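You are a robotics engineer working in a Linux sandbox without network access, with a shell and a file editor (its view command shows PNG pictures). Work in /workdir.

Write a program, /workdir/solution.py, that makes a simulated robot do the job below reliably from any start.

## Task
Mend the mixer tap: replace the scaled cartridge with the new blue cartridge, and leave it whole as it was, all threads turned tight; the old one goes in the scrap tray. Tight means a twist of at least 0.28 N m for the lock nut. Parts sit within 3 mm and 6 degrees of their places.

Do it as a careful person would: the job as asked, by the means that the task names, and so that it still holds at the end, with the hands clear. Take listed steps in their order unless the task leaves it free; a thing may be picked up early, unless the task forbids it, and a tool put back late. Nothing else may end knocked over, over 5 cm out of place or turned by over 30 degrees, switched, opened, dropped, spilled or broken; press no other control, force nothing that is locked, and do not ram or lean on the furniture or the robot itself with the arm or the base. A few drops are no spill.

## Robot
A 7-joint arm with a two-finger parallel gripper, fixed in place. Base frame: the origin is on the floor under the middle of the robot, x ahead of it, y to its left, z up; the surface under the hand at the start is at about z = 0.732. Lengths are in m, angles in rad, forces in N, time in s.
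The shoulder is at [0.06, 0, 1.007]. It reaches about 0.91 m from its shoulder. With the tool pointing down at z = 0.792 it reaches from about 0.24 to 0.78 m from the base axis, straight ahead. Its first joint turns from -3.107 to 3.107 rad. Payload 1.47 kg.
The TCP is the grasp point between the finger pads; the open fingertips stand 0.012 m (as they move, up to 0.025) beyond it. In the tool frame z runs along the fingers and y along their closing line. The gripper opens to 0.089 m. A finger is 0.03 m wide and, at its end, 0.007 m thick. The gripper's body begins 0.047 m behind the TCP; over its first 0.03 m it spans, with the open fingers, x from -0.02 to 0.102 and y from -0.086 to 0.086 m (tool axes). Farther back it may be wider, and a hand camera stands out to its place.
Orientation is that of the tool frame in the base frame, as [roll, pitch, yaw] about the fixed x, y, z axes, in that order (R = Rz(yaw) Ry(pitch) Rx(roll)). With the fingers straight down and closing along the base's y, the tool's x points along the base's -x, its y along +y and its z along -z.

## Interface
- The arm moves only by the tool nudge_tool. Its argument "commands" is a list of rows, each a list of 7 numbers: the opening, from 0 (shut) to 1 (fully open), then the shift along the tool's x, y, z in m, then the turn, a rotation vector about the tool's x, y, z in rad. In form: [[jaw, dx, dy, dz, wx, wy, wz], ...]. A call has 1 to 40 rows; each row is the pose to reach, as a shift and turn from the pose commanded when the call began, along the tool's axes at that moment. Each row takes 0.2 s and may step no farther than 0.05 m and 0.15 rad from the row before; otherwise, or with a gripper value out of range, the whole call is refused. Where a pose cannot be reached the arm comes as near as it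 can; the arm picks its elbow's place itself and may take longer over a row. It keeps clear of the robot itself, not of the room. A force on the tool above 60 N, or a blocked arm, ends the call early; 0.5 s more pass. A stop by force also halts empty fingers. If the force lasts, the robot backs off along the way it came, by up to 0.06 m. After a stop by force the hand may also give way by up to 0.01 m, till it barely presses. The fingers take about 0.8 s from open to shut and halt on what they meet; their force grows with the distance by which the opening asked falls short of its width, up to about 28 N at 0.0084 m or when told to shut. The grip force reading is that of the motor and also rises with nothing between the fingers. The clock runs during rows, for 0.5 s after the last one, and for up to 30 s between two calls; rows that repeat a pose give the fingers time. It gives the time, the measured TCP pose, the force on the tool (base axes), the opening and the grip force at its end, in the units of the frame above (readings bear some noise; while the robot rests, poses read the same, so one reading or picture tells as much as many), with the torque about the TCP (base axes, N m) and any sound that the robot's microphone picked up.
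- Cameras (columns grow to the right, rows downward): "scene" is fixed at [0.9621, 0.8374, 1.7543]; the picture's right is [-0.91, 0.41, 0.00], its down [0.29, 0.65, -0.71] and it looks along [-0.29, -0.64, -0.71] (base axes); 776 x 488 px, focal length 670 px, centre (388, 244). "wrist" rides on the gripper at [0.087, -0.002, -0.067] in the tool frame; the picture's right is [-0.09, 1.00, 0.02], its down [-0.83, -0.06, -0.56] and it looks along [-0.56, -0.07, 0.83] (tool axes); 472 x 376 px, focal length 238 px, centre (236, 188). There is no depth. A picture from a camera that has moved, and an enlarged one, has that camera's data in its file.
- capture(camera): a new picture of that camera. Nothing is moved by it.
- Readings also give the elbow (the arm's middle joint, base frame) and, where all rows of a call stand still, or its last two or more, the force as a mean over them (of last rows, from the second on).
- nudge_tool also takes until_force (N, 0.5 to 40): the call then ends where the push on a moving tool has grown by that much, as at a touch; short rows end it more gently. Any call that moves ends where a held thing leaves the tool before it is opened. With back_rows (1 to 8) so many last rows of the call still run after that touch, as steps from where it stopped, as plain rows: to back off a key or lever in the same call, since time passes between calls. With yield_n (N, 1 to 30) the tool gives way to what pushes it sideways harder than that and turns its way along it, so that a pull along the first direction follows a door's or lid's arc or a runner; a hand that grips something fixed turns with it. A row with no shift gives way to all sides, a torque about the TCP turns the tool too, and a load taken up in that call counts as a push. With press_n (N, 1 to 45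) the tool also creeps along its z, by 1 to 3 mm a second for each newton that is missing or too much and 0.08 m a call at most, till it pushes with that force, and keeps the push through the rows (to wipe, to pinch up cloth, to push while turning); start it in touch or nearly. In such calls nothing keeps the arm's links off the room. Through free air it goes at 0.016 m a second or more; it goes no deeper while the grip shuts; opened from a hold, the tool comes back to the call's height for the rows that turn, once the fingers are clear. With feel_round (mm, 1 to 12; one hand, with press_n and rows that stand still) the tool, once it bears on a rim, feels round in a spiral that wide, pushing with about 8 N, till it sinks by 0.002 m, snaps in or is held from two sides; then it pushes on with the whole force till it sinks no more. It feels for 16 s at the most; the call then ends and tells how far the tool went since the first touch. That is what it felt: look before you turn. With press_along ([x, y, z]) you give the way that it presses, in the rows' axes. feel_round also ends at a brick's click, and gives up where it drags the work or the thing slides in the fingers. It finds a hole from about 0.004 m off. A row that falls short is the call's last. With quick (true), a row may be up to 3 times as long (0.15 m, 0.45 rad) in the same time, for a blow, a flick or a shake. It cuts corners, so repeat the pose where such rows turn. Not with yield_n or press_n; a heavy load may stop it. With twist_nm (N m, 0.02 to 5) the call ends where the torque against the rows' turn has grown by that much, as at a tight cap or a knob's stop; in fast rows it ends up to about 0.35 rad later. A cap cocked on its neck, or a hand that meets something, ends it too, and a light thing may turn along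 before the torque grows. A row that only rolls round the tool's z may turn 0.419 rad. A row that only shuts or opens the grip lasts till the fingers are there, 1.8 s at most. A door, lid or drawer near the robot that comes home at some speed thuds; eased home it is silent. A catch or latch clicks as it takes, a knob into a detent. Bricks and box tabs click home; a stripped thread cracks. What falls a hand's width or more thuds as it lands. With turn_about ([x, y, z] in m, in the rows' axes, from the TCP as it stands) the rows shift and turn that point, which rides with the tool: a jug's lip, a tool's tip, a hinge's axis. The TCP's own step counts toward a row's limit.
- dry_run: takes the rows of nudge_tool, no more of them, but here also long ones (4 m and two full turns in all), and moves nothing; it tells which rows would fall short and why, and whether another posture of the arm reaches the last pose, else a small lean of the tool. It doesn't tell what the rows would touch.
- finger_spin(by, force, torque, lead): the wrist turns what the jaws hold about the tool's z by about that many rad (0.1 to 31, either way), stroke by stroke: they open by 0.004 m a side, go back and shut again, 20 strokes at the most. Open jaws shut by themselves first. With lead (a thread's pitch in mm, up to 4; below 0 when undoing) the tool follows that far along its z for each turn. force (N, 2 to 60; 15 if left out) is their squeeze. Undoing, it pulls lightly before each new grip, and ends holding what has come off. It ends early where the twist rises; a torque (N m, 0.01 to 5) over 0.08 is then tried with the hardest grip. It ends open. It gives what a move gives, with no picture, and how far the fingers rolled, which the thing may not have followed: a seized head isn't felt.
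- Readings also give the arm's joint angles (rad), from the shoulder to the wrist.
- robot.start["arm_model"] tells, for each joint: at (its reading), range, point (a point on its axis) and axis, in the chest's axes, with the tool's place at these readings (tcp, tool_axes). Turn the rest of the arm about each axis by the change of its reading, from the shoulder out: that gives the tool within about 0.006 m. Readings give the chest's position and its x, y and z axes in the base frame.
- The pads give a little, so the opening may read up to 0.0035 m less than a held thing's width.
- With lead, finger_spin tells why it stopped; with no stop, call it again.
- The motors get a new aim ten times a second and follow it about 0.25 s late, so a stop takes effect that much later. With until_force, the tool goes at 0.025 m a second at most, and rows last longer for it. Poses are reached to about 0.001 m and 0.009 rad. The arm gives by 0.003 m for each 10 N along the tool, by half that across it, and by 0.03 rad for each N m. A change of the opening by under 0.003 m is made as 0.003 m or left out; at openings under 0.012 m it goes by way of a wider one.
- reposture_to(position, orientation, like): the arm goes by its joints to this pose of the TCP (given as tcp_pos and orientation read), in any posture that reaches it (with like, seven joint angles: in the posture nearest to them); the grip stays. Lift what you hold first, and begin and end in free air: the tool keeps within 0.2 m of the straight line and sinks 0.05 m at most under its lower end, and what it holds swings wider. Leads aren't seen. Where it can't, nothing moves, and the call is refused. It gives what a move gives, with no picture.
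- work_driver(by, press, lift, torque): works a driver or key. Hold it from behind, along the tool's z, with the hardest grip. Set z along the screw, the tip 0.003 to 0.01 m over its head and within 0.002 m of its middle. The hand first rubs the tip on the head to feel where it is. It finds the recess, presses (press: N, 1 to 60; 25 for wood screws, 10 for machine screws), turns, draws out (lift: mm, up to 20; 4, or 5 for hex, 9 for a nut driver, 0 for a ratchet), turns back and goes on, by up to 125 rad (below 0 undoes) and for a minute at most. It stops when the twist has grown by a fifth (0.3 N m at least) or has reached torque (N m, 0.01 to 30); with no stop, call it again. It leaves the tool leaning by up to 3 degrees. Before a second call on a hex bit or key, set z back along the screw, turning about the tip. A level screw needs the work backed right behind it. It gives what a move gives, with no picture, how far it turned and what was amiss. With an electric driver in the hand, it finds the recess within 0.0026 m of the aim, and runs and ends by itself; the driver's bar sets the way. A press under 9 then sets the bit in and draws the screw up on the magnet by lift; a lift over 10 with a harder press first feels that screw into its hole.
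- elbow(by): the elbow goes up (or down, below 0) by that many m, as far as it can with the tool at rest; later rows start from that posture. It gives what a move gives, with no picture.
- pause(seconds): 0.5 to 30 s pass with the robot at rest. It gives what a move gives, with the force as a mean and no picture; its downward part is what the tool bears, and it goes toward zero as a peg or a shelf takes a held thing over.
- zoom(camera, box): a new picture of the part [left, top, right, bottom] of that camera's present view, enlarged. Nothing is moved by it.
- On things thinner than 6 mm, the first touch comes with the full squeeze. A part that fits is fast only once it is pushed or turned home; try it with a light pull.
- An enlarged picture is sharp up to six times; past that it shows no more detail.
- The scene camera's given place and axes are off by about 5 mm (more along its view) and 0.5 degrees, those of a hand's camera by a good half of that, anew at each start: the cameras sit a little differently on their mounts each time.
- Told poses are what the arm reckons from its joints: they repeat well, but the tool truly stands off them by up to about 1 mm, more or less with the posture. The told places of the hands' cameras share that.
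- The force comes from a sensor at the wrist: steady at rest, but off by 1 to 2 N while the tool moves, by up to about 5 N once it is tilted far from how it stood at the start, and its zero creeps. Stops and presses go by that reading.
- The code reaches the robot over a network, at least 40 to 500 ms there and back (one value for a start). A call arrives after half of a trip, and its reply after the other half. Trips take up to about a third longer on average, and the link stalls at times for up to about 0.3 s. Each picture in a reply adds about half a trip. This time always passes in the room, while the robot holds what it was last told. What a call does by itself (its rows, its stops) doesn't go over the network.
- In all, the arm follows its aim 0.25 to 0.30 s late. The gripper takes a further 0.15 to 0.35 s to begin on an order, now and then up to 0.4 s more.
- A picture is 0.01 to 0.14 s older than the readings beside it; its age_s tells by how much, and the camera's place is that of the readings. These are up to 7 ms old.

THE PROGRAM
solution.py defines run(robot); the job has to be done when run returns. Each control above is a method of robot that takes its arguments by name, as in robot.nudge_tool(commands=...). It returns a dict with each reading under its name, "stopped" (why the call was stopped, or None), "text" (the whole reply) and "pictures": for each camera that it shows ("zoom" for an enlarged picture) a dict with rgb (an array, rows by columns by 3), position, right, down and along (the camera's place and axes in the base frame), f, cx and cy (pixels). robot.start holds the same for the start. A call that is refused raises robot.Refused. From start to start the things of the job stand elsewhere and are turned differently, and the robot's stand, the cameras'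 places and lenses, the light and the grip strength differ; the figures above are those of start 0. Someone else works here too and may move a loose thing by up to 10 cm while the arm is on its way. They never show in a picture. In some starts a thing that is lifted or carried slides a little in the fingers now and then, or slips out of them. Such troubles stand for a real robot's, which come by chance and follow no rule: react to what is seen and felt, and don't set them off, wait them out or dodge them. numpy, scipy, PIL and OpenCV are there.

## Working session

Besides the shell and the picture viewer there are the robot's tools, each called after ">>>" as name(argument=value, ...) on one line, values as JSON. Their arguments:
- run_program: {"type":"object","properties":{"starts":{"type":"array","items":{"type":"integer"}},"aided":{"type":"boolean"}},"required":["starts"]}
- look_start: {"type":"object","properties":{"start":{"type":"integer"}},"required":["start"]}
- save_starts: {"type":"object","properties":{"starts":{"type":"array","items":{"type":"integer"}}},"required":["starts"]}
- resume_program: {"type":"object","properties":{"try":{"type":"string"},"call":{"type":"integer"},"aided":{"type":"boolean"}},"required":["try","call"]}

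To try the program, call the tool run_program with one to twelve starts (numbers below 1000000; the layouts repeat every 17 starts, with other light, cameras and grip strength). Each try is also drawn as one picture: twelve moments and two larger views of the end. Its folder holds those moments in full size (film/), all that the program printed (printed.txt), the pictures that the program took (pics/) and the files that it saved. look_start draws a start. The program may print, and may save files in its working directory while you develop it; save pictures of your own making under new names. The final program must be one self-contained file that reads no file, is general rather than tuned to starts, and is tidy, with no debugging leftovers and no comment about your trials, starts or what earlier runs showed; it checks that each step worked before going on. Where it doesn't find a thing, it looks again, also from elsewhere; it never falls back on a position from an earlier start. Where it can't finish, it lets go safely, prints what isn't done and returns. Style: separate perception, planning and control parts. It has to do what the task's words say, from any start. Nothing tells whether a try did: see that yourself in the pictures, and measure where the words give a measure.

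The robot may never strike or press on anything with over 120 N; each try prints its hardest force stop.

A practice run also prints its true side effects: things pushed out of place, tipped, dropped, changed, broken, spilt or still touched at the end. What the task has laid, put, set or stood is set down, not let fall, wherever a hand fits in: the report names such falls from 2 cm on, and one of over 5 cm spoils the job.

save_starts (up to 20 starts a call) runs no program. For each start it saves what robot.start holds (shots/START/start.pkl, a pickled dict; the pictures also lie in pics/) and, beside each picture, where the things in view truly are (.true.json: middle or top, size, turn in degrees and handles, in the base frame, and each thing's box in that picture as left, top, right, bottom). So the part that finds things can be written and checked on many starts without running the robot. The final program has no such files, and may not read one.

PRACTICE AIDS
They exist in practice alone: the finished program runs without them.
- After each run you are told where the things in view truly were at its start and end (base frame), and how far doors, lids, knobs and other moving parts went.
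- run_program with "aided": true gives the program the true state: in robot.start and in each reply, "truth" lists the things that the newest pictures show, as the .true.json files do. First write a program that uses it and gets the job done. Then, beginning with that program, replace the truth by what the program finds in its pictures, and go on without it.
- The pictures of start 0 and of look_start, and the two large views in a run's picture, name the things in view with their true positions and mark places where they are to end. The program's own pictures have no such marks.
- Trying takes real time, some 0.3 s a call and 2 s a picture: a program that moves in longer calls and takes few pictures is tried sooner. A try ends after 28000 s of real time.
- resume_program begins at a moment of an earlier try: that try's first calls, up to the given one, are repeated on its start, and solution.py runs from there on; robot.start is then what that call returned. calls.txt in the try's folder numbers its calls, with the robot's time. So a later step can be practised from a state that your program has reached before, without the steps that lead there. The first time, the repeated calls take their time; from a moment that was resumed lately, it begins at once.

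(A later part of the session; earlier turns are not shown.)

View /workdir/pics/a.png

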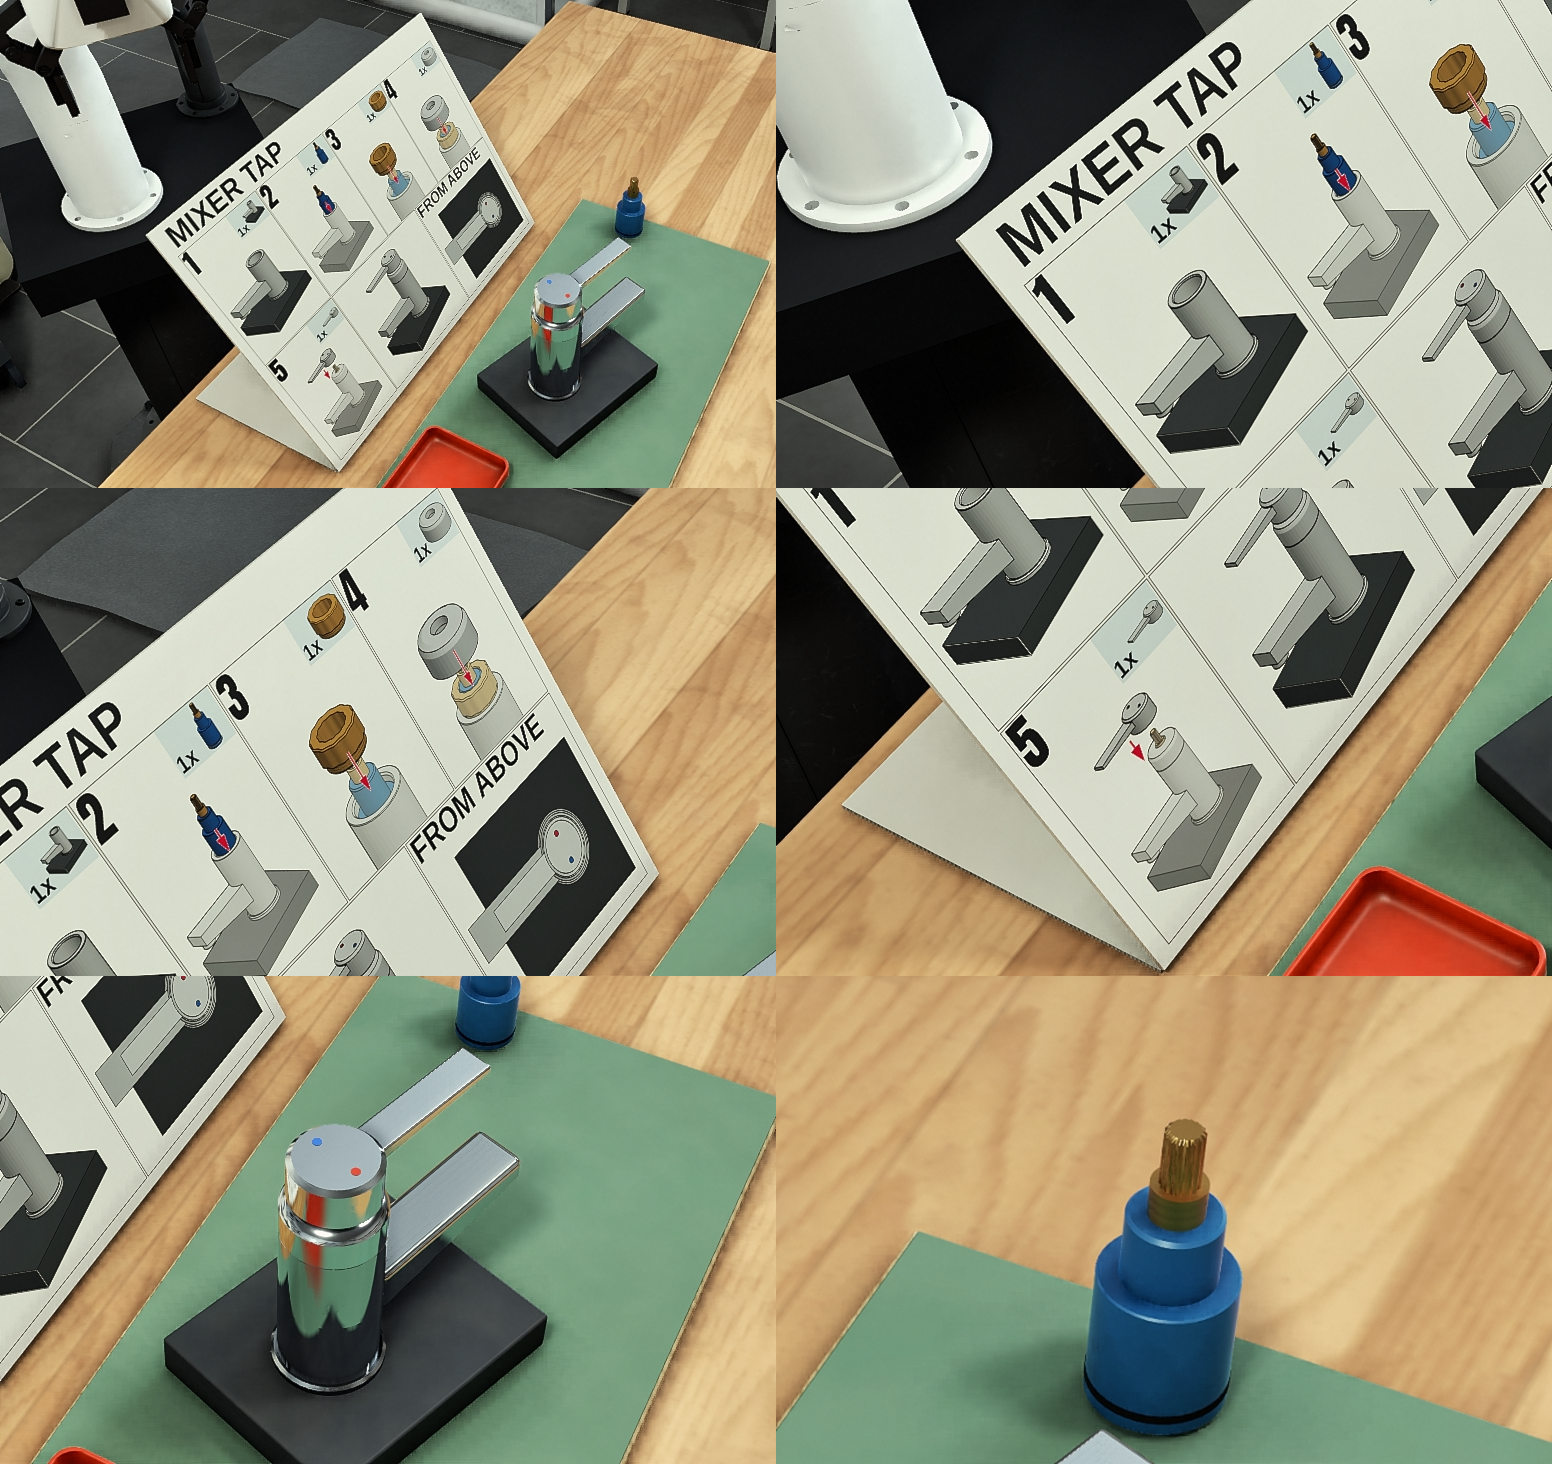

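```bash
cd /workdir; cat > solution.py <<'EOF'
import numpy as np
def run(robot):
    for b in ([205,115,290,200],[255,90,335,170],[295,50,375,130],[170,250,260,340],[300,140,400,220],[380,230,460,300]):
        r=robot.zoom(camera='scene',box=b)
EOF
python3 -c "
from PIL import Image
W=Image.new('RGB',(388*4,244*3))
for i,s in enumerate(range(6,17)):
    W.paste(Image.open(f'shots/{s}/pics/000_scene.png').resize((388,244),Image.LANCZOS),((i%4)*388,(i//4)*244))
W.save('pics/b.png')"
```

```text
(no output)
```

>>> run_program(starts=[5])

```text
start 5: the program ran to its end; ended at 1 s after 6 calls; force stops 0; side effects: none; picture: runs/003_start5/film.png
truly, at the start (base frame, m): blue cartridge middle [0.448, 0.565, 0.786], turned 48.0 degrees; cover dome middle [0.622, 0.349, 0.873], turned -167.0 degrees; tap lever middle [0.614, 0.383, 0.899], turned -167.0 degrees; scrap tray top [0.67, 0.197, 0.748], turned -58.0 degrees; mixer tap leaflet middle [0.403, 0.24, 0.866], turned 122.0 degrees
truly, at the end (base frame, m): blue cartridge middle [0.448, 0.565, 0.786], turned 48.0 degrees; cover dome middle [0.622, 0.349, 0.873], turned -167.0 degrees; tap lever middle [0.614, 0.383, 0.899], turned -167.0 degrees; scrap tray top [0.67, 0.197, 0.748], turned -58.0 degrees; mixer tap leaflet middle [0.403, 0.24, 0.866], turned 122.0 degrees
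```

View /workdir/pics/b.png

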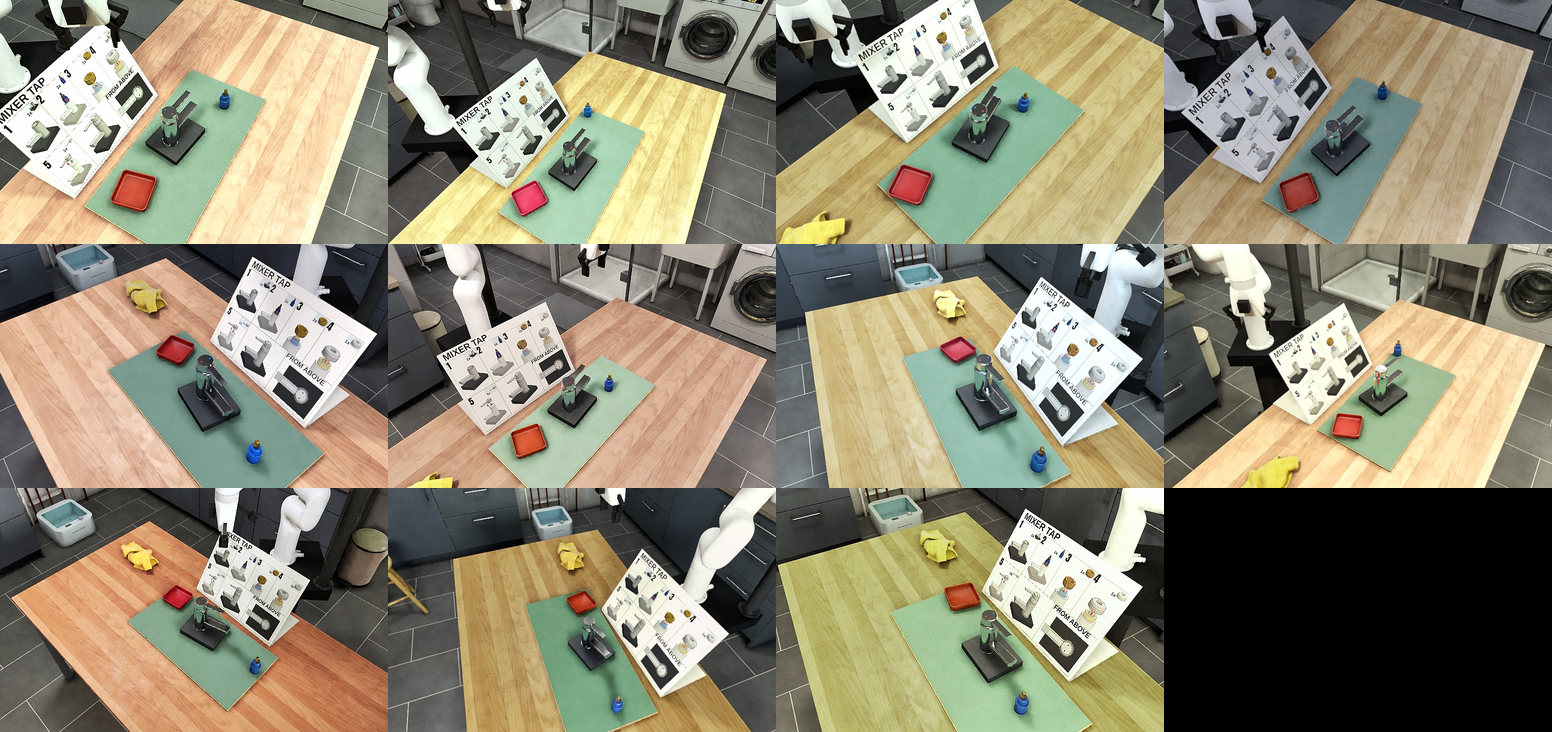

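```bash
cd /workdir; cat > mont.py <<'EOF'
import sys,glob
from PIL import Image, ImageDraw
def mont(fs,out='pics/a.png',cols=2,scale=1.0):
    ims=[Image.open(f).convert('RGB') for f in fs]
    w=int(max(i.width for i in ims)*scale);h=int(max(i.height for i in ims)*scale)
    W=Image.new('RGB',(w*cols,h*((len(ims)+cols-1)//cols)))
    for k,(im,f) in enumerate(zip(ims,fs)):
        im=im.resize((int(im.width*scale),int(im.height*scale)),Image.LANCZOS)
        ImageDraw.Draw(im).text((3,3),f.split('/')[1][:16]+' '+f.split('/')[-1],fill=(255,0,255))
        W.paste(im,((k%cols)*w,(k//cols)*h))
    W.save(out)
if __name__=='__main__':
    cols=int(sys.argv[1]);scale=float(sys.argv[2])
    mont(sys.argv[3:],cols=cols,scale=scale)
EOF
python3 mont.py 2 0.9 runs/003_start5/pics/*zoom.png
```

```text
(no output)
```

View /workdir/pics/a.png

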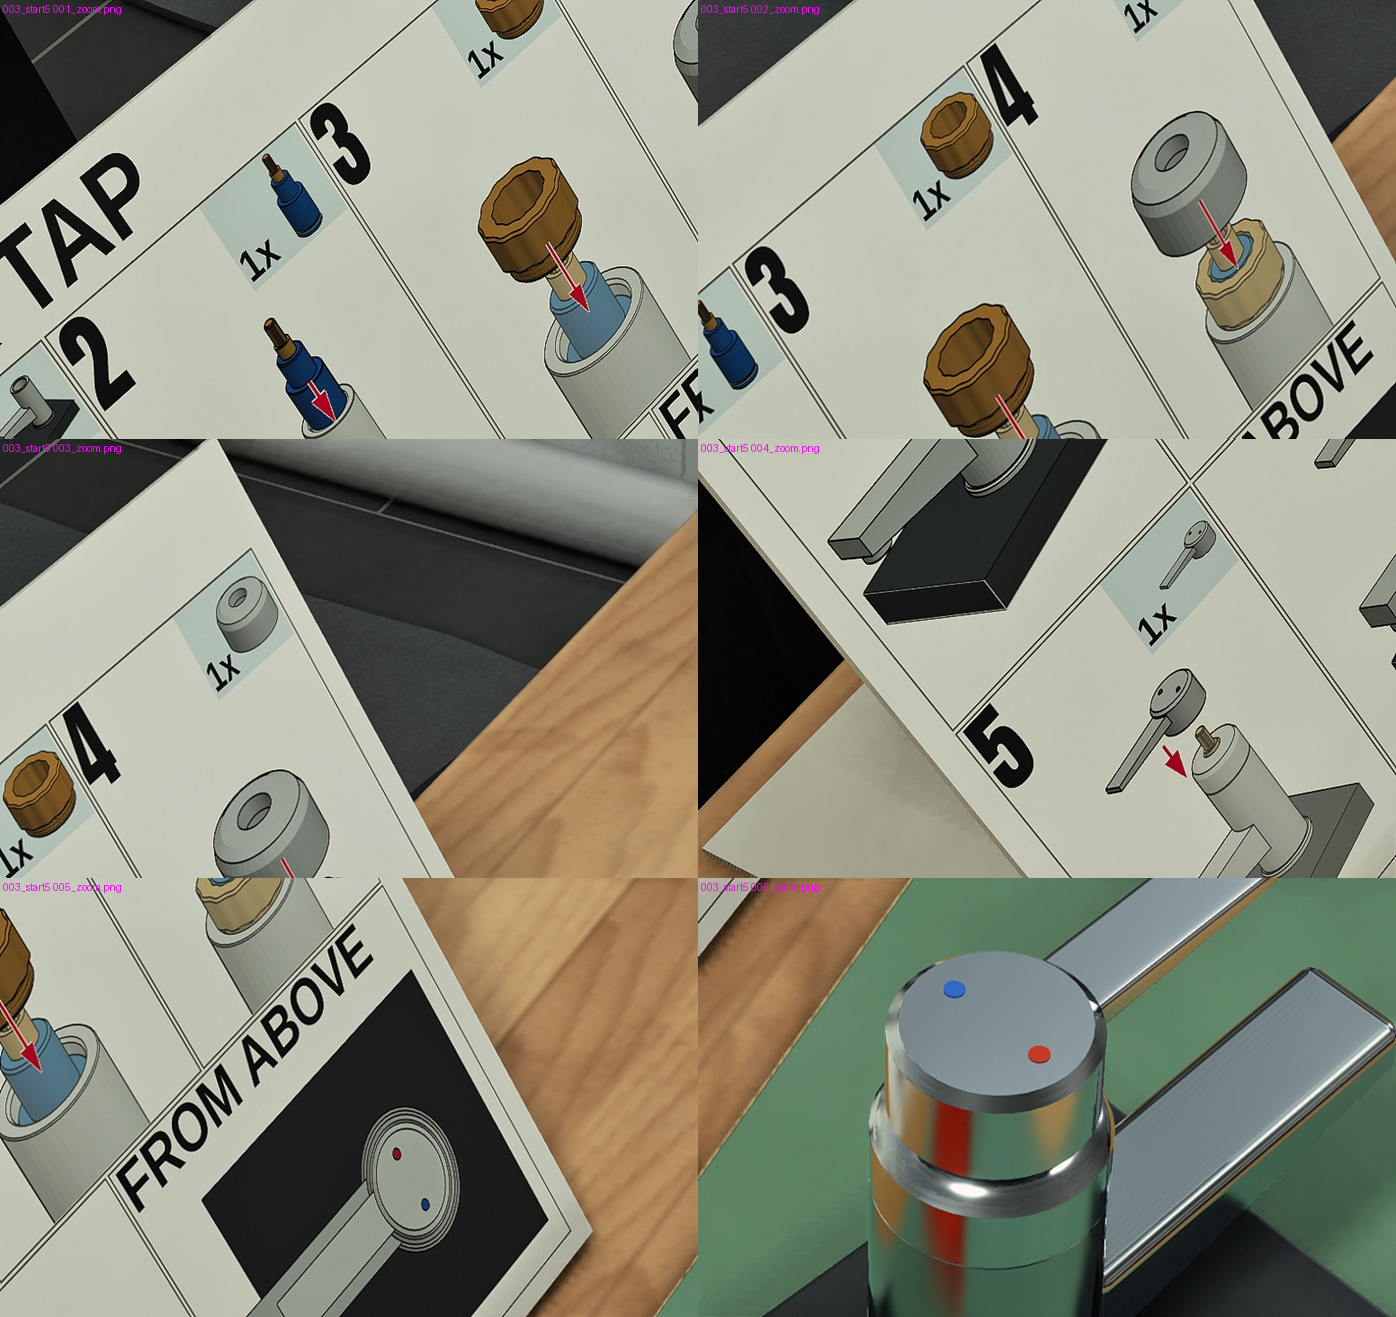

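```bash
cd /workdir; python3 -c "
import pickle
for s in range(17):
    d=pickle.load(open(f'shots/{s}/start.pkl','rb'))
    print(s,d['joint angles'],d['elbow'])
"
cat > xlib.py <<'EOF'
import numpy as np, math
from scipy.spatial.transform import Rotation as Rot
np.set_printoptions(precision=4,suppress=True,linewidth=160)
def down(psi):
    c,s=math.cos(psi),math.sin(psi)
    return np.array([[c,s,0],[s,-c,0],[0,0,-1.]])
class Arm:
    def __init__(s,robot):
        s.r=robot; s.last=robot.start; s.jaw=min(1,robot.start['grip_width']/0.089); s.truth={}
        s.note(robot.start)
    def note(s,rep,tag=None):
        if 'tcp_pos' in rep: s.last=rep
        for t in rep.get('truth',[]) or []: s.truth[t['name']]=t
        if tag: print(f"[{tag}] t={rep['t']} p={rep['tcp_pos']} o={rep['orientation']} F={rep['contact_force']} T={rep['wrist_torque']} w={rep['grip_width']} gf={rep['gripper_force']} j7={rep['joint angles'][6]} stop={rep['stopped']}", ' | '.join(l for l in rep['text'].split('\n') if l.split(':')[0] not in ('t','tcp_pos','orientation','contact_force','wrist_torque','grip_width','gripper_force','joint angles','elbow','chest position','chest axes')))
        return rep
    @property
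    def p(s): return np.array(s.last['tcp_pos'])
    @property
    def R(s): return Rot.from_euler('xyz',s.last['orientation']).as_matrix()
    @property
    def psi(s): return math.atan2(s.R[1,0],s.R[0,0])
    def go(s,p=None,psi=None,jaw=None,step=0.04,rstep=0.14,tag='go',R=None,hold=0,**kw):
        if jaw is not None: s.jaw=jaw
        p=s.p if p is None else np.array(p,float)
        if R is None: R=down(s.psi if psi is None else psi)
        d=s.R.T@(p-s.p); w=Rot.from_matrix(s.R.T@R).as_rotvec()
        n=max(1,math.ceil(np.linalg.norm(d)/step),math.ceil(np.linalg.norm(w)/rstep))
        n=min(n,40-hold)
        rows=[[s.jaw,*(d*k/n),*(w*k/n)] for k in range(1,n+1)]
        rows+= [rows[-1]]*hold
        return s.note(s.r.nudge_tool(commands=[[float(x) for x in r] for r in rows],**kw),tag)
    def rel(s,d=(0,0,0),w=(0,0,0),jaw=None,n=1,hold=0,tag='rel',**kw):
        if jaw is not None: s.jaw=jaw
        d=np.array(d,float);w=np.array(w,float)
        rows=[[s.jaw,*(d*k/n),*(w*k/n)] for k in range(1,n+1)]
        rows+= [rows[-1]]*hold
        return s.note(s.r.nudge_tool(commands=[[float(x) for x in r] for r in rows],**kw),tag)
    def grip(s,jaw,tag='grip'):
        return s.rel(jaw=jaw,hold=2,tag=tag)
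    def cam(s,c):
        return s.note(s.r.capture(camera=c))['pictures'][c]
    def zoom_at(s,c,P,half):
        pic=s.last['pictures'].get(c) if c=='wrist' and c in s.last.get('pictures',{}) else None
        if c=='scene': pic=s.scene
        if pic is None: pic=s.cam(c)
        v=np.array(P)-pic['position']; z=v@pic['along']
        u=pic['cx']+pic['f']*(v@pic['right'])/z; vv=pic['cy']+pic['f']*(v@pic['down'])/z
        h=half*pic['f']/z
        H,W=pic['rgb'].shape[:2]
        b=[max(0,u-h),max(0,vv-h),min(W,u+h),min(H,vv+h)]
        return s.note(s.r.zoom(camera=c,box=[int(round(x)) for x in b]))['pictures']['zoom']
EOF
cat > x1.py <<'EOF'
def run(robot):
    a=Arm(robot); a.scene=robot.start['pictures']['scene']
    T=a.truth
    c=np.array(T['cover dome']['centre']); top=T['tap lever']['foot_top_z'][1]; zb=T['blue cartridge']['foot_top_z'][0]
    psi=math.radians(T['tap lever']['yaw']+270)
    a.go([c[0],c[1],a.p[2]],psi)
    print(a.last['text'], a.last['pictures'].keys())
    out=c[:2]/np.linalg.norm(c[:2])
    hd=np.array([math.cos(psi),math.sin(psi)])
    # finger length against opening
    q=c[:2]-0.10*hd+0.04*out
    a.go([*q,a.p[2]],psi)
    a.go([*q,zb+0.045],psi)
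    for j in (1,0.75,0.55,0.4,0.28,0.15,0):
        a.grip(j)
        a.go([*q,zb+0.005],psi,step=0.002,until_force=3,tag=f'touch {j}')
        print('len',a.last['grip_width'],a.p[2]-zb)
        a.go([*q,zb+0.035],psi)
    a.go([*q,top+0.05],psi,jaw=1)
    for k in range(3): a.go([c[0],c[1],top+0.05],psi)
    a.zoom_at('wrist',[c[0],c[1],top],0.04)
EOF
cat xlib.py x1.py > solution.py
```

```text
0 [1.14, -0.606, -0.452, 1.922, -0.257, 1.77, -2.435] [0.0269, -0.126, 1.2751]
1 [1.443, -0.389, 0.007, 1.906, 0.003, 1.625, -1.691] [0.052, -0.0619, 1.2979]
2 [-0.368, -0.124, -0.374, 1.815, -0.04, 1.442, 2.41] [0.0651, -0.0221, 1.3041]
3 [1.031, -0.075, 0.026, 1.733, 0.002, 1.484, -2.086] [0.0752, 0.027, 1.3031]
4 [1.447, -0.298, 0.003, 1.885, 0.0, 1.557, -1.691] [0.055, -0.0361, 1.3019]
5 [1.344, -0.777, -0.735, 2.107, -0.49, 1.655, -2.414] [0.0551, -0.1811, 1.243]
6 [0.93, 0.101, 0.003, 1.417, 0.0, 1.621, -2.208] [0.109, 0.0659, 1.293]
7 [1.754, -0.25, -0.014, 1.719, -0.003, 1.672, -1.401] [0.0651, -0.0211, 1.3042]
8 [1.274, -0.855, -0.784, 2.182, -0.564, 1.634, -2.485] [0.038, -0.199, 1.227]
9 [0.96, -0.312, 0.012, 2.023, 0.003, 1.431, -2.169] [0.0369, -0.0322, 1.3021]
10 [1.126, -0.438, -0.445, 1.941, -0.185, 1.599, -2.431] [0.0449, -0.0831, 1.292]
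11 [0.74, 0.037, 0.03, 1.686, -0.002, 1.422, -2.37] [0.106, 0.0439, 1.298]
12 [1.484, -0.134, 0.01, 1.731, 0.002, 1.545, -1.648] [0.0611, 0.0129, 1.3041]
13 [1.197, -0.557, -0.684, 2.173, -0.347, 1.428, -2.496] [0.047, -0.124, 1.277]
14 [0.501, -0.164, 0.264, 1.873, 0.044, 1.428, -2.386] [0.0548, 0.013, 1.304]
15 [-0.654, -0.279, 0.131, 1.943, 0.037, 1.477, 2.609] [0.0401, 0.024, 1.303]
16 [1.201, -0.635, -0.607, 2.135, -0.346, 1.553, -2.445] [0.038, -0.141, 1.268]
```

>>> run_program(starts=[0], aided=true)

```text
start 0: the program ran to its end; ended at 60 s after 30 calls; force stops 0; side effects: none; picture: runs/004_start0/film.png
truly, at the start (base frame, m): blue cartridge middle [0.641, 0.292, 0.785], turned -80.0 degrees; cover dome middle [0.646, 0.092, 0.873], turned -165.0 degrees; tap lever middle [0.637, 0.126, 0.899], turned -165.0 degrees; scrap tray top [0.588, -0.082, 0.746], turned 64.0 degrees; mixer tap leaflet middle [0.377, 0.151, 0.865], turned 91.0 degrees
truly, at the end (base frame, m): blue cartridge middle [0.642, 0.292, 0.785], turned -80.0 degrees; cover dome middle [0.646, 0.092, 0.873], turned -165.0 degrees; tap lever middle [0.637, 0.126, 0.899], turned -165.0 degrees; scrap tray top [0.588, -0.082, 0.746], turned 64.0 degrees; mixer tap middle [0.638, 0.124, 0.802], turned -165.0 degrees; green work board middle [0.647, 0.132, 0.737], turned 89.0 degrees; scrap tray middle [0.588, -0.082, 0.752], turned 64.0 degrees; mixer tap leaflet middle [0.377, 0.151, 0.865], turned 91.0 degrees
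411, -1.571]
[touch 0.15] t=45.5 p=[0.7115, 0.001, 0.7679] o=[3.14, 0.002, 1.834] F=[-0.1, 0.0, 0.5] T=[0.01, 0.01, 0.0] w=0.0128 gf=0.1 j7=-2.142 stop=stopped in row 7: the force on the tool changed by as much as was asked; the commanded pose now lies on the row's line, as far along as the tool got joints allow a turn about the tool's z of: [5.411, -1.571] | stopped in row 7: the force on the tool changed by as much as was asked; the commanded pose now lies on the row's line, as far along as the tool got
len 0.0128 0.025900000000000034
[go] t=46.7 p=[0.7119, 0.001, 0.7772] o=[-3.138, -0.002, 1.834] F=[0.2, -0.2, 0.0] T=[0.04, 0.0, -0.01] w=0.0128 gf=0.0 j7=-2.136 stop=None joints allow a turn about the tool's z of: [5.411, -1.571]
[grip] t=48.8 p=[0.7119, 0.0007, 0.7772] o=[-3.138, -0.004, 1.834] F=[-0.3, -0.1, -0.1] T=[0.03, -0.04, 0.0] w=0.0 gf=22.5 j7=-2.136 stop=None mean force: [-0.28, -0.11, -0.09] | joints allow a turn about the tool's z of: [5.411, -1.571]
[touch 0] t=51.1 p=[0.7115, 0.0009, 0.7669] o=[-3.138, -0.002, 1.834] F=[-0.7, -0.3, 0.6] T=[0.05, -0.01, 0.0] w=0.0 gf=22.9 j7=-2.138 stop=stopped in row 7: the force on the tool changed by as much as was asked; the commanded pose now lies on the row's line, as far along as the tool got joints allow a turn about the tool's z of: [5.411, -1.571] | stopped in row 7: the force on the tool changed by as much as was asked; the commanded pose now lies on the row's line, as far along as the tool got
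len 0.0 0.024900000000000033
[go] t=52.3 p=[0.7107, 0.0007, 0.7767] o=[3.14, 0.004, 1.834] F=[-0.1, -0.1, -0.1] T=[0.01, -0.01, 0.0] w=0.0 gf=22.5 j7=-2.136 stop=None joints allow a turn about the tool's z of: [5.411, -1.571]
[go] t=54.4 p=[0.7114, 0.001, 0.9632] o=[3.138, -0.002, 1.827] F=[-0.1, -0.2, 0.1] T=[0.04, -0.03, -0.01] w=0.089 gf=0.0 j7=-2.042 stop=None joints allow a turn about the tool's z of: [5.236, -1.047]
[go] t=56.0 p=[0.6463, 0.0918, 0.9615] o=[-3.14, -0.002, 1.833] F=[-0.2, 0.2, 0.2] T=[-0.03, -0.05, 0.0] w=0.089 gf=0.1 j7=-1.908 stop=None joints allow a turn about the tool's z of: [5.236, -1.222]
[go] t=57.2 p=[0.6463, 0.0917, 0.9611] o=[-3.138, -0.002, 1.833] F=[-0.2, 0.0, -0.1] T=[0.0, -0.04, 0.0] w=0.089 gf=0.1 j7=-1.908 stop=None joints allow a turn about the tool's z of: [5.236, -1.222]
[go] t=58.3 p=[0.6461, 0.092, 0.9627] o=[3.138, 0.004, 1.832] F=[-0.1, -0.1, 0.0] T=[0.01, -0.03, 0.0] w=0.089 gf=0.1 j7=-1.904 stop=None joints allow a turn about the tool's z of: [5.236, -1.222]
```

```bash
cd /workdir; cut -c1-170 runs/004_start0/printed.txt | head -60; ls runs/004_start0/pics | tr '\n' ' '
```

```text
[go] t=3.6 p=[0.6308, 0.0931, 1.1702] o=[3.142, 0.0, 1.892] F=[0.0, 0.0, 0.0] T=[0.0, 0.0, 0.01] w=0.089 gf=0.1 j7=-1.85 stop=None out of reach, approached as far as the 
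t: 3.6
tcp_pos: [0.6308, 0.0931, 1.1702]
orientation: [3.142, 0.0, 1.892]
contact_force: [0.0, 0.0, 0.0]
wrist_torque: [0.0, 0.0, 0.01]
grip_width: 0.089
gripper_force: 0.1
joint angles: [0.314, 0.761, -0.707, 0.368, 0.538, 2.079, -1.85]
elbow: [0.29, 0.039, 1.192]
out of reach, approached as far as the arm can: row 10 (row 10: the arm is stretched; short by 0.014 m and 0.052 rad)
joints allow a turn about the tool's z of: [4.887, -1.222]
chest position: [-0.0001, -0.0, 1.007]
chest axes: [[1.0, 0.0, 0.0], [0.0, 1.0, 0.0], [0.0, 0.0, 1.0]] dict_keys([])
[go] t=5.6 p=[0.6327, 0.0897, 1.1691] o=[3.14, 0.0, 1.894] F=[0.0, 0.1, -0.1] T=[-0.01, -0.01, 0.0] w=0.089 gf=0.0 j7=-1.857 stop=None out of reach, approached as far as 
[go] t=9.6 p=[0.7115, 0.0029, 0.7874] o=[-3.138, 0.0, 1.827] F=[0.0, 0.1, 0.1] T=[-0.01, -0.01, 0.0] w=0.089 gf=0.0 j7=-2.15 stop=None joints allow a turn about the tool'
[grip] t=11.9 p=[0.7106, 0.0009, 0.7864] o=[-3.138, 0.0, 1.827] F=[-0.2, 0.0, 0.0] T=[0.0, -0.04, 0.0] w=0.089 gf=0.0 j7=-2.154 stop=None mean force: [-0.02, -0.01, 0.02]
[touch 1] t=16.5 p=[0.7128, 0.0016, 0.7549] o=[3.142, 0.001, 1.836] F=[-0.5, -0.2, 0.5] T=[0.0, -0.06, 0.01] w=0.089 gf=0.1 j7=-2.168 stop=stopped in row 19: the force on
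len 0.089 0.012900000000000023
[go] t=17.8 p=[0.71, 0.0009, 0.7765] o=[-3.141, -0.004, 1.831] F=[0.8, 1.3, -0.1] T=[-0.11, 0.05, -0.15] w=0.089 gf=0.0 j7=-2.159 stop=None joints allow a turn about the 
[grip] t=19.9 p=[0.7102, 0.0006, 0.7765] o=[3.138, -0.003, 1.829] F=[0.0, -0.1, 0.1] T=[0.02, -0.01, 0.0] w=0.0669 gf=0.0 j7=-2.159 stop=None mean force: [0.04, 0.03, 0.0
[touch 0.75] t=22.8 p=[0.7115, 0.0007, 0.7622] o=[3.14, -0.003, 1.829] F=[-0.2, 0.2, 0.7] T=[0.01, 0.0, -0.01] w=0.0669 gf=0.1 j7=-2.159 stop=stopped in row 10: the force
len 0.0669 0.020199999999999996
[go] t=23.9 p=[0.7104, 0.0013, 0.7766] o=[-3.138, 0.004, 1.838] F=[-0.2, 0.1, -0.1] T=[0.0, -0.04, 0.01] w=0.0669 gf=0.1 j7=-2.154 stop=None joints allow a turn about the
[grip] t=26.0 p=[0.7108, 0.0014, 0.777] o=[-3.138, 0.004, 1.838] F=[-0.2, 0.1, -0.2] T=[0.0, -0.04, 0.01] w=0.0486 gf=0.0 j7=-2.154 stop=None mean force: [-0.21, 0.04, -0
[touch 0.55] t=28.7 p=[0.7115, 0.0009, 0.7657] o=[-3.138, 0.004, 1.838] F=[-0.7, 0.0, 0.7] T=[0.02, -0.03, 0.01] w=0.0486 gf=0.0 j7=-2.155 stop=stopped in row 9: the forc
len 0.0486 0.023700000000000054
[go] t=29.9 p=[0.7106, 0.0013, 0.777] o=[3.14, -0.006, 1.829] F=[-0.2, 0.1, -0.2] T=[0.0, -0.05, 0.0] w=0.0486 gf=0.0 j7=-2.149 stop=None joints allow a turn about the to
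[grip] t=32.0 p=[0.7109, 0.0011, 0.7772] o=[3.138, -0.004, 1.829] F=[-0.3, 0.0, -0.2] T=[0.0, -0.05, 0.0] w=0.0358 gf=0.0 j7=-2.149 stop=None mean force: [-0.24, 0.02, -0
[touch 0.4] t=34.4 p=[0.7112, 0.0008, 0.7673] o=[3.14, -0.004, 1.829] F=[-0.3, 0.0, 0.5] T=[0.0, -0.01, 0.01] w=0.0358 gf=0.8 j7=-2.149 stop=stopped in row 8: the force o
len 0.0358 0.02529999999999999
[go] t=35.5 p=[0.7111, 0.0015, 0.7769] o=[3.14, -0.001, 1.829] F=[-0.5, -0.1, -0.1] T=[-0.01, -0.09, 0.01] w=0.0358 gf=0.0 j7=-2.142 stop=None joints allow a turn about t
[grip] t=37.6 p=[0.7115, 0.002, 0.777] o=[-3.141, 0.003, 1.829] F=[-0.2, 0.1, -0.1] T=[0.0, -0.03, 0.02] w=0.025 gf=0.1 j7=-2.136 stop=None mean force: [-0.26, 0.02, -0.1
[touch 0.28] t=39.9 p=[0.7116, 0.0015, 0.7677] o=[3.14, 0.002, 1.834] F=[0.0, -0.2, 0.6] T=[0.02, -0.02, 0.01] w=0.025 gf=0.0 j7=-2.145 stop=stopped in row 7: the force o
len 0.025 0.025700000000000056
[go] t=41.0 p=[0.7111, 0.0013, 0.7769] o=[3.142, 0.002, 1.834] F=[-0.2, -0.1, 0.0] T=[0.01, -0.03, 0.01] w=0.025 gf=0.1 j7=-2.14 stop=None joints allow a turn about the t
[grip] t=43.2 p=[0.7113, 0.0013, 0.777] o=[3.14, 0.002, 1.834] F=[-0.2, -0.1, -0.1] T=[0.01, -0.03, 0.01] w=0.0128 gf=0.0 j7=-2.14 stop=None mean force: [-0.12, -0.07, -0
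[touch 0.15] t=45.5 p=[0.7115, 0.001, 0.7679] o=[3.14, 0.002, 1.834] F=[-0.1, 0.0, 0.5] T=[0.01, 0.01, 0.0] w=0.0128 gf=0.1 j7=-2.142 stop=stopped in row 7: the force on 
len 0.0128 0.025900000000000034
[go] t=46.7 p=[0.7119, 0.001, 0.7772] o=[-3.138, -0.002, 1.834] F=[0.2, -0.2, 0.0] T=[0.04, 0.0, -0.01] w=0.0128 gf=0.0 j7=-2.136 stop=None joints allow a turn about the 
[grip] t=48.8 p=[0.7119, 0.0007, 0.7772] o=[-3.138, -0.004, 1.834] F=[-0.3, -0.1, -0.1] T=[0.03, -0.04, 0.0] w=0.0 gf=22.5 j7=-2.136 stop=None mean force: [-0.28, -0.11, 
[touch 0] t=51.1 p=[0.7115, 0.0009, 0.7669] o=[-3.138, -0.002, 1.834] F=[-0.7, -0.3, 0.6] T=[0.05, -0.01, 0.0] w=0.0 gf=22.9 j7=-2.138 stop=stopped in row 7: the force on
len 0.0 0.024900000000000033
[go] t=52.3 p=[0.7107, 0.0007, 0.7767] o=[3.14, 0.004, 1.834] F=[-0.1, -0.1, -0.1] T=[0.01, -0.01, 0.0] w=0.0 gf=22.5 j7=-2.136 stop=None joints allow a turn about the to
[go] t=54.4 p=[0.7114, 0.001, 0.9632] o=[3.138, -0.002, 1.827] F=[-0.1, -0.2, 0.1] T=[0.04, -0.03, -0.01] w=0.089 gf=0.0 j7=-2.042 stop=None joints allow a turn about the
[go] t=56.0 p=[0.6463, 0.0918, 0.9615] o=[-3.14, -0.002, 1.833] F=[-0.2, 0.2, 0.2] T=[-0.03, -0.05, 0.0] w=0.089 gf=0.1 j7=-1.908 stop=None joints allow a turn about the 
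[go] t=57.2 p=[0.6463, 0.0917, 0.9611] o=[-3.138, -0.002, 1.833] F=[-0.2, 0.0, -0.1] T=[0.0, -0.04, 0.0] w=0.089 gf=0.1 j7=-1.908 stop=None joints allow a turn about the 
[go] t=58.3 p=[0.6461, 0.092, 0.9627] o=[3.138, 0.004, 1.832] F=[-0.1, -0.1, 0.0] T=[0.01, -0.03, 0.0] w=0.089 gf=0.1 j7=-1.904 stop=None joints allow a turn about the to
000_scene.json 000_scene.png 000_wrist.json 000_wrist.png 039_wrist.json 039_wrist.png 040_zoom.json 040_zoom.png 
```

```bash
cd /workdir; python3 mont.py 2 1.5 runs/004_start0/pics/039_wrist.png runs/004_start0/pics/040_zoom.png; cat runs/004_start0/pics/039_wrist.json runs/004_start0/pics/040_zoom.json
```

```text
{"position": [0.6204, 0.1744, 1.0296], "right": [0.9852, 0.1704, -0.0207], "down": [0.1523, -0.8123, 0.5629], "along": [0.079, -0.5578, -0.8263], "f": 237.9, "cx": 236.0, "cy": 188.0, "age_s": 0.044}{"position": [0.6204, 0.1744, 1.0296], "right": [0.9852, 0.1703, -0.0207], "down": [0.1522, -0.8124, 0.5629], "along": [0.079, -0.5578, -0.8263], "f": 682.8, "cx": 171.4, "cy": 166.5, "age_s": 0.032}
```

View /workdir/pics/a.png

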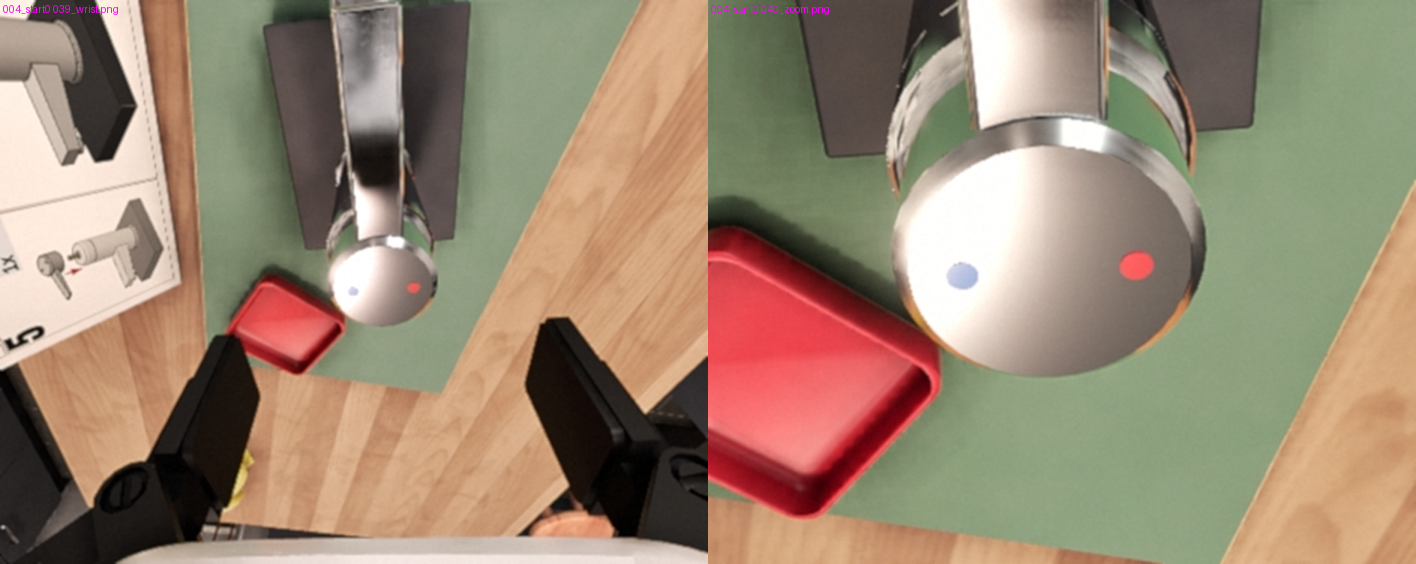

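```bash
cd /workdir; cat > xlib.py <<'EOF'
import numpy as np, math
from scipy.spatial.transform import Rotation as Rot
np.set_printoptions(precision=4,suppress=True,linewidth=160)
def down(psi):
    c,s=math.cos(psi),math.sin(psi)
    return np.array([[c,s,0],[s,-c,0],[0,0,-1.]])
def flen(w): return 0.0253-0.055+math.sqrt(0.055**2-((w-0.017)/2)**2)
SKIP=('t','tcp_pos','orientation','contact_force','wrist_torque','grip_width','gripper_force','joint angles','elbow','chest position','chest axes',"joints allow a turn about the tool's z of")
class Arm:
    def __init__(s,robot):
        s.r=robot; s.last=robot.start; s.jaw=min(1,robot.start['grip_width']/0.089); s.truth={}
        s.cp=s.p; s.cR=down(s.psi); s.n=0; s.wpic=None
        s.note(robot.start); s.n=0
    def note(s,rep,tag=None):
        s.n+=1
        if 'tcp_pos' in rep: s.last=rep; s.wpic=None
        for t in rep.get('truth',[]) or []: s.truth[t['name']]=t
        if tag:
            e=(s.p-s.cp)*1000; er=Rot.from_matrix(s.R@s.cR.T).as_rotvec()*1000
            print(f"{s.n}[{tag}] t={rep['t']} p={rep['tcp_pos']} psi={math.degrees(s.psi):.1f} e={np.round(e,1)} er={np.round(er)} F={rep['contact_force']} T={rep['wrist_torque']} w={rep['grip_width']} gf={rep['gripper_force']}", ' | '.join(l[:260] for l in rep['text'].split('\n') if l.split(':')[0] not in SKIP))
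        return rep
    @property
    def p(s): return np.array(s.last['tcp_pos'])
    @property
    def R(s): return Rot.from_euler('xyz',s.last['orientation']).as_matrix()
    @property
    def psi(s): return math.atan2(s.R[1,0],s.R[0,0])
    @property
    def cpsi(s): return math.atan2(s.cR[1,0],s.cR[0,0])
    def go(s,p=None,psi=None,jaw=None,step=0.04,rstep=0.14,tag='go',R=None,hold=0,**kw):
        if jaw is not None: s.jaw=jaw
        p=s.cp if p is None else np.array(p,float)
        if R is None: R=s.cR if psi is None else down(psi)
        d=s.cR.T@(p-s.cp); w=Rot.from_matrix(s.cR.T@R).as_rotvec()
        n=max(1,math.ceil(np.linalg.norm(d)/step),math.ceil(np.linalg.norm(w)/rstep))
        n=min(n,40-hold)
        rows=[[s.jaw,*(d*k/n),*(w*k/n)] for k in range(1,n+1)]
        rows+= [rows[-1]]*hold
        rep=s.r.nudge_tool(commands=[[float(x) for x in r] for r in rows],**kw)
        s.last=rep
        if rep['stopped'] or 'press_n' in kw:
            D=p-s.cp
            if 'press_n' in kw or np.linalg.norm(D)<1e-6: s.cp=s.p; s.cR=down(s.psi)
            else:
                k=np.clip((s.p-s.cp)@D/(D@D),0,1); s.cp=s.cp+k*D; s.cR=s.cR@Rot.from_rotvec(w*k).as_matrix()
        else: s.cp=p; s.cR=R
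        return s.note(rep,tag)
    def dz(s,dz,**kw): return s.go(s.cp+[0,0,dz],**kw)
    def grip(s,jaw,tag='grip'):
        return s.go(jaw=jaw,hold=2,tag=tag)
    def spin(s,**kw):
        rep=s.r.finger_spin(**kw); s.last=rep; s.cp=s.p; s.cR=down(s.psi); s.jaw=min(1,rep['grip_width']/0.089)
        if rep['gripper_force']>3: s.jaw=0
        return s.note(rep,'spin')
    def cam(s,c):
        p=s.note(s.r.capture(camera=c))['pictures'][c]
        if c=='wrist': s.wpic=p
        else: s.scene=p
        return p
    def zoom_at(s,c,P,half):
        pic=s.wpic if c=='wrist' else getattr(s,'scene',None)
        if pic is None: pic=s.cam(c)
        v=np.array(P)-pic['position']; z=v@pic['along']
        u=pic['cx']+pic['f']*(v@pic['right'])/z; vv=pic['cy']+pic['f']*(v@pic['down'])/z
        h=half*pic['f']/z
        H,W=pic['rgb'].shape[:2]
        b=[max(0,u-h),max(0,vv-h),min(W,u+h),min(H,vv+h)]
        return s.note(s.r.zoom(camera=c,box=[int(round(x)) for x in b]))['pictures']['zoom']
EOF
cat > x1.py <<'EOF'
def run(robot):
    a=Arm(robot); a.scene=robot.start['pictures']['scene']
    T=a.truth
    c=np.array(T['cover dome']['centre']); top=T['tap lever']['foot_top_z'][1]; zb=T['blue cartridge']['foot_top_z'][0]
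    psi=math.radians(T['tap lever']['yaw']+270)
    a.go([c[0]*0.85,c[1]*0.85,1.08],psi)
    a.go([c[0],c[1],top+0.05],psi)
    print(a.last['joint angles'])
    a.go(hold=3,tag='hold')
    for d in ([1,0,0],[-1,0,0],[0,1,0],[0,-1,0],[0,0,1],[0,0,-1]):
        for k in range(4):
            a.go(a.cp+np.array(d)*0.0005,tag=str(d)); print('     ',a.last['joint angles'])
    a.go([c[0],c[1],top+0.003],psi,jaw=0.7,step=0.01)
    a.grip(0)
    a.zoom_at('scene',[c[0],c[1],top],0.06)
    for k in range(8):
        a.dz(0.002)
    a.dz(0.03,step=0.01)
    a.zoom_at('scene',[c[0],c[1],top],0.06)
    a.zoom_at('wrist',[c[0],c[1],top],0.06)
    print(a.truth)
EOF
cat xlib.py x1.py > solution.py
```

```text
(no output)
```

>>> run_program(starts=[0], aided=true)

```text
start 0: the program ran to its end; ended at 51 s after 42 calls; force stops 0; side effects: tap lever is still touched; picture: runs/005_start0/film.png
truly, at the start (base frame, m): blue cartridge middle [0.641, 0.292, 0.785], turned -80.0 degrees; cover dome middle [0.646, 0.092, 0.873], turned -165.0 degrees; tap lever middle [0.637, 0.126, 0.899], turned -165.0 degrees; scrap tray top [0.588, -0.082, 0.746], turned 64.0 degrees; mixer tap leaflet middle [0.377, 0.151, 0.865], turned 91.0 degrees
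truly, at the end (base frame, m): blue cartridge middle [0.641, 0.292, 0.785], turned -80.0 degrees; cover dome middle [0.646, 0.092, 0.873], turned -165.0 degrees; tap lever middle [0.637, 0.126, 0.944], turned -165.0 degrees; scaled cartridge middle [0.646, 0.092, 0.86], turned -165.0 degrees; scrap tray top [0.588, -0.082, 0.746], turned 64.0 degrees; mixer tap middle [0.637, 0.123, 0.802], turned -165.0 degrees; green work board middle [0.647, 0.132, 0.737], turned 89.0 degrees; scrap tray middle [0.588, -0.082, 0.752], turned 64.0 degrees; mixer tap leaflet middle [0.377, 0.151, 0.865], turned 91.0 degrees
=0.0461 gf=27.9 
32[go] t=40.8 p=[0.6464, 0.0924, 0.9151] psi=104.7 e=[ 0.4  0.4 -3.9] er=[-2.  0. -6.] F=[4.2, 2.2, -4.4] T=[0.02, -0.11, -0.03] w=0.0461 gf=27.4 
33[go] t=42.0 p=[0.6463, 0.0923, 0.9151] psi=104.7 e=[ 0.3  0.3 -5.9] er=[-2.  0. -6.] F=[5.6, 2.1, -7.5] T=[0.05, -0.18, -0.03] w=0.0454 gf=27.8 
34[go] t=43.0 p=[0.6461, 0.0921, 0.9151] psi=104.6 e=[ 0.1  0.1 -7.9] er=[-3. -0. -7.] F=[5.0, 0.9, -10.0] T=[0.07, -0.26, -0.06] w=0.0454 gf=28.6 
35[go] t=44.3 p=[0.6455, 0.092, 0.9237] psi=104.7 e=[-0.5  0.  -1.3] er=[-4. -1. -6.] F=[-0.1, 0.1, -0.2] T=[-0.01, -0.03, 0.0] w=0.0461 gf=27.7 heard: pop
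36[go] t=45.5 p=[0.6457, 0.0919, 0.9269] psi=104.7 e=[-0.3 -0.1 -0.1] er=[-3. -3. -6.] F=[-0.2, 0.2, -0.5] T=[-0.02, -0.05, -0.01] w=0.0461 gf=28.0 
37[go] t=46.6 p=[0.6456, 0.0922, 0.9288] psi=104.7 e=[-0.4  0.2 -0.2] er=[-3. -3. -6.] F=[-0.2, 0.0, -0.6] T=[0.0, -0.03, 0.0] w=0.0461 gf=27.4 
38[go] t=47.7 p=[0.6456, 0.092, 0.9306] psi=104.7 e=[-0.4  0.  -0.4] er=[-3. -3. -6.] F=[-0.2, 0.0, -0.4] T=[0.01, -0.04, -0.01] w=0.0461 gf=28.2 
39[go] t=49.4 p=[0.646, 0.0913, 0.9606] psi=104.7 e=[ 0.  -0.7 -0.4] er=[-2. -2. -6.] F=[-0.2, 0.1, -0.4] T=[-0.02, -0.05, -0.01] w=0.0461 gf=27.9 
{'blue cartridge': {'name': 'blue cartridge', 'centre': [0.641, 0.292, 0.785], 'size': [0.036, 0.036, 0.086], 'yaw': -80.0, 'tilt': 0, 'foot_top_z': [0.742, 0.827]}, 'cover dome': {'name': 'cover dome', 'centre': [0.646, 0.092, 0.873], 'size': [0.052, 0.052, 0.022], 'yaw': -165.0, 'tilt': 0, 'foot_top_z': [0.862, 0.884]}, 'tap lever': {'name': 'tap lever', 'centre': [0.637, 0.126, 0.944], 'size': [0.046, 0.117, 0.026], 'yaw': -165.0, 'tilt': 0, 'foot_top_z': [0.931, 0.957]}, 'scrap tray': {'name': 'scrap tray', 'centre': [0.588, -0.082, 0.752], 'size': [0.097, 0.097, 0.021], 'yaw': 64.0, 'tilt': 0, 'foot_top_z': [0.742, 0.763]}, 'mixer tap leaflet': {'name': 'mixer tap leaflet', 'centre': [0.377, 0.151, 0.865], 'size': [0.42, 0.193, 0.265], 'yaw': 91.0, 'tilt': 0, 'foot_top_z': [0.732, 0.998]}, 'mixer tap': {'name': 'mixer tap', 'centre': [0.637, 0.123, 0.802], 'size': [0.125, 0.18, 0.12], 'yaw': -165.0, 'tilt': 0, 'foot_top_z': [0.742, 0.862]}, 'green work board': {'name': 'green work board', 'centre': [0.647, 0.132, 0.737], 'size': [0.593, 0.288, 0.01], 'yaw': 89.0, 'tilt': 0, 'foot_top_z': [0.732, 0.742]}, 'scaled cartridge': {'name': 'scaled cartridge', 'centre': [0.646, 0.092, 0.86], 'size':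 [0.036, 0.036, 0.086], 'yaw': -165.0, 'tilt': 0, 'foot_top_z': [0.817, 0.903]}}
```

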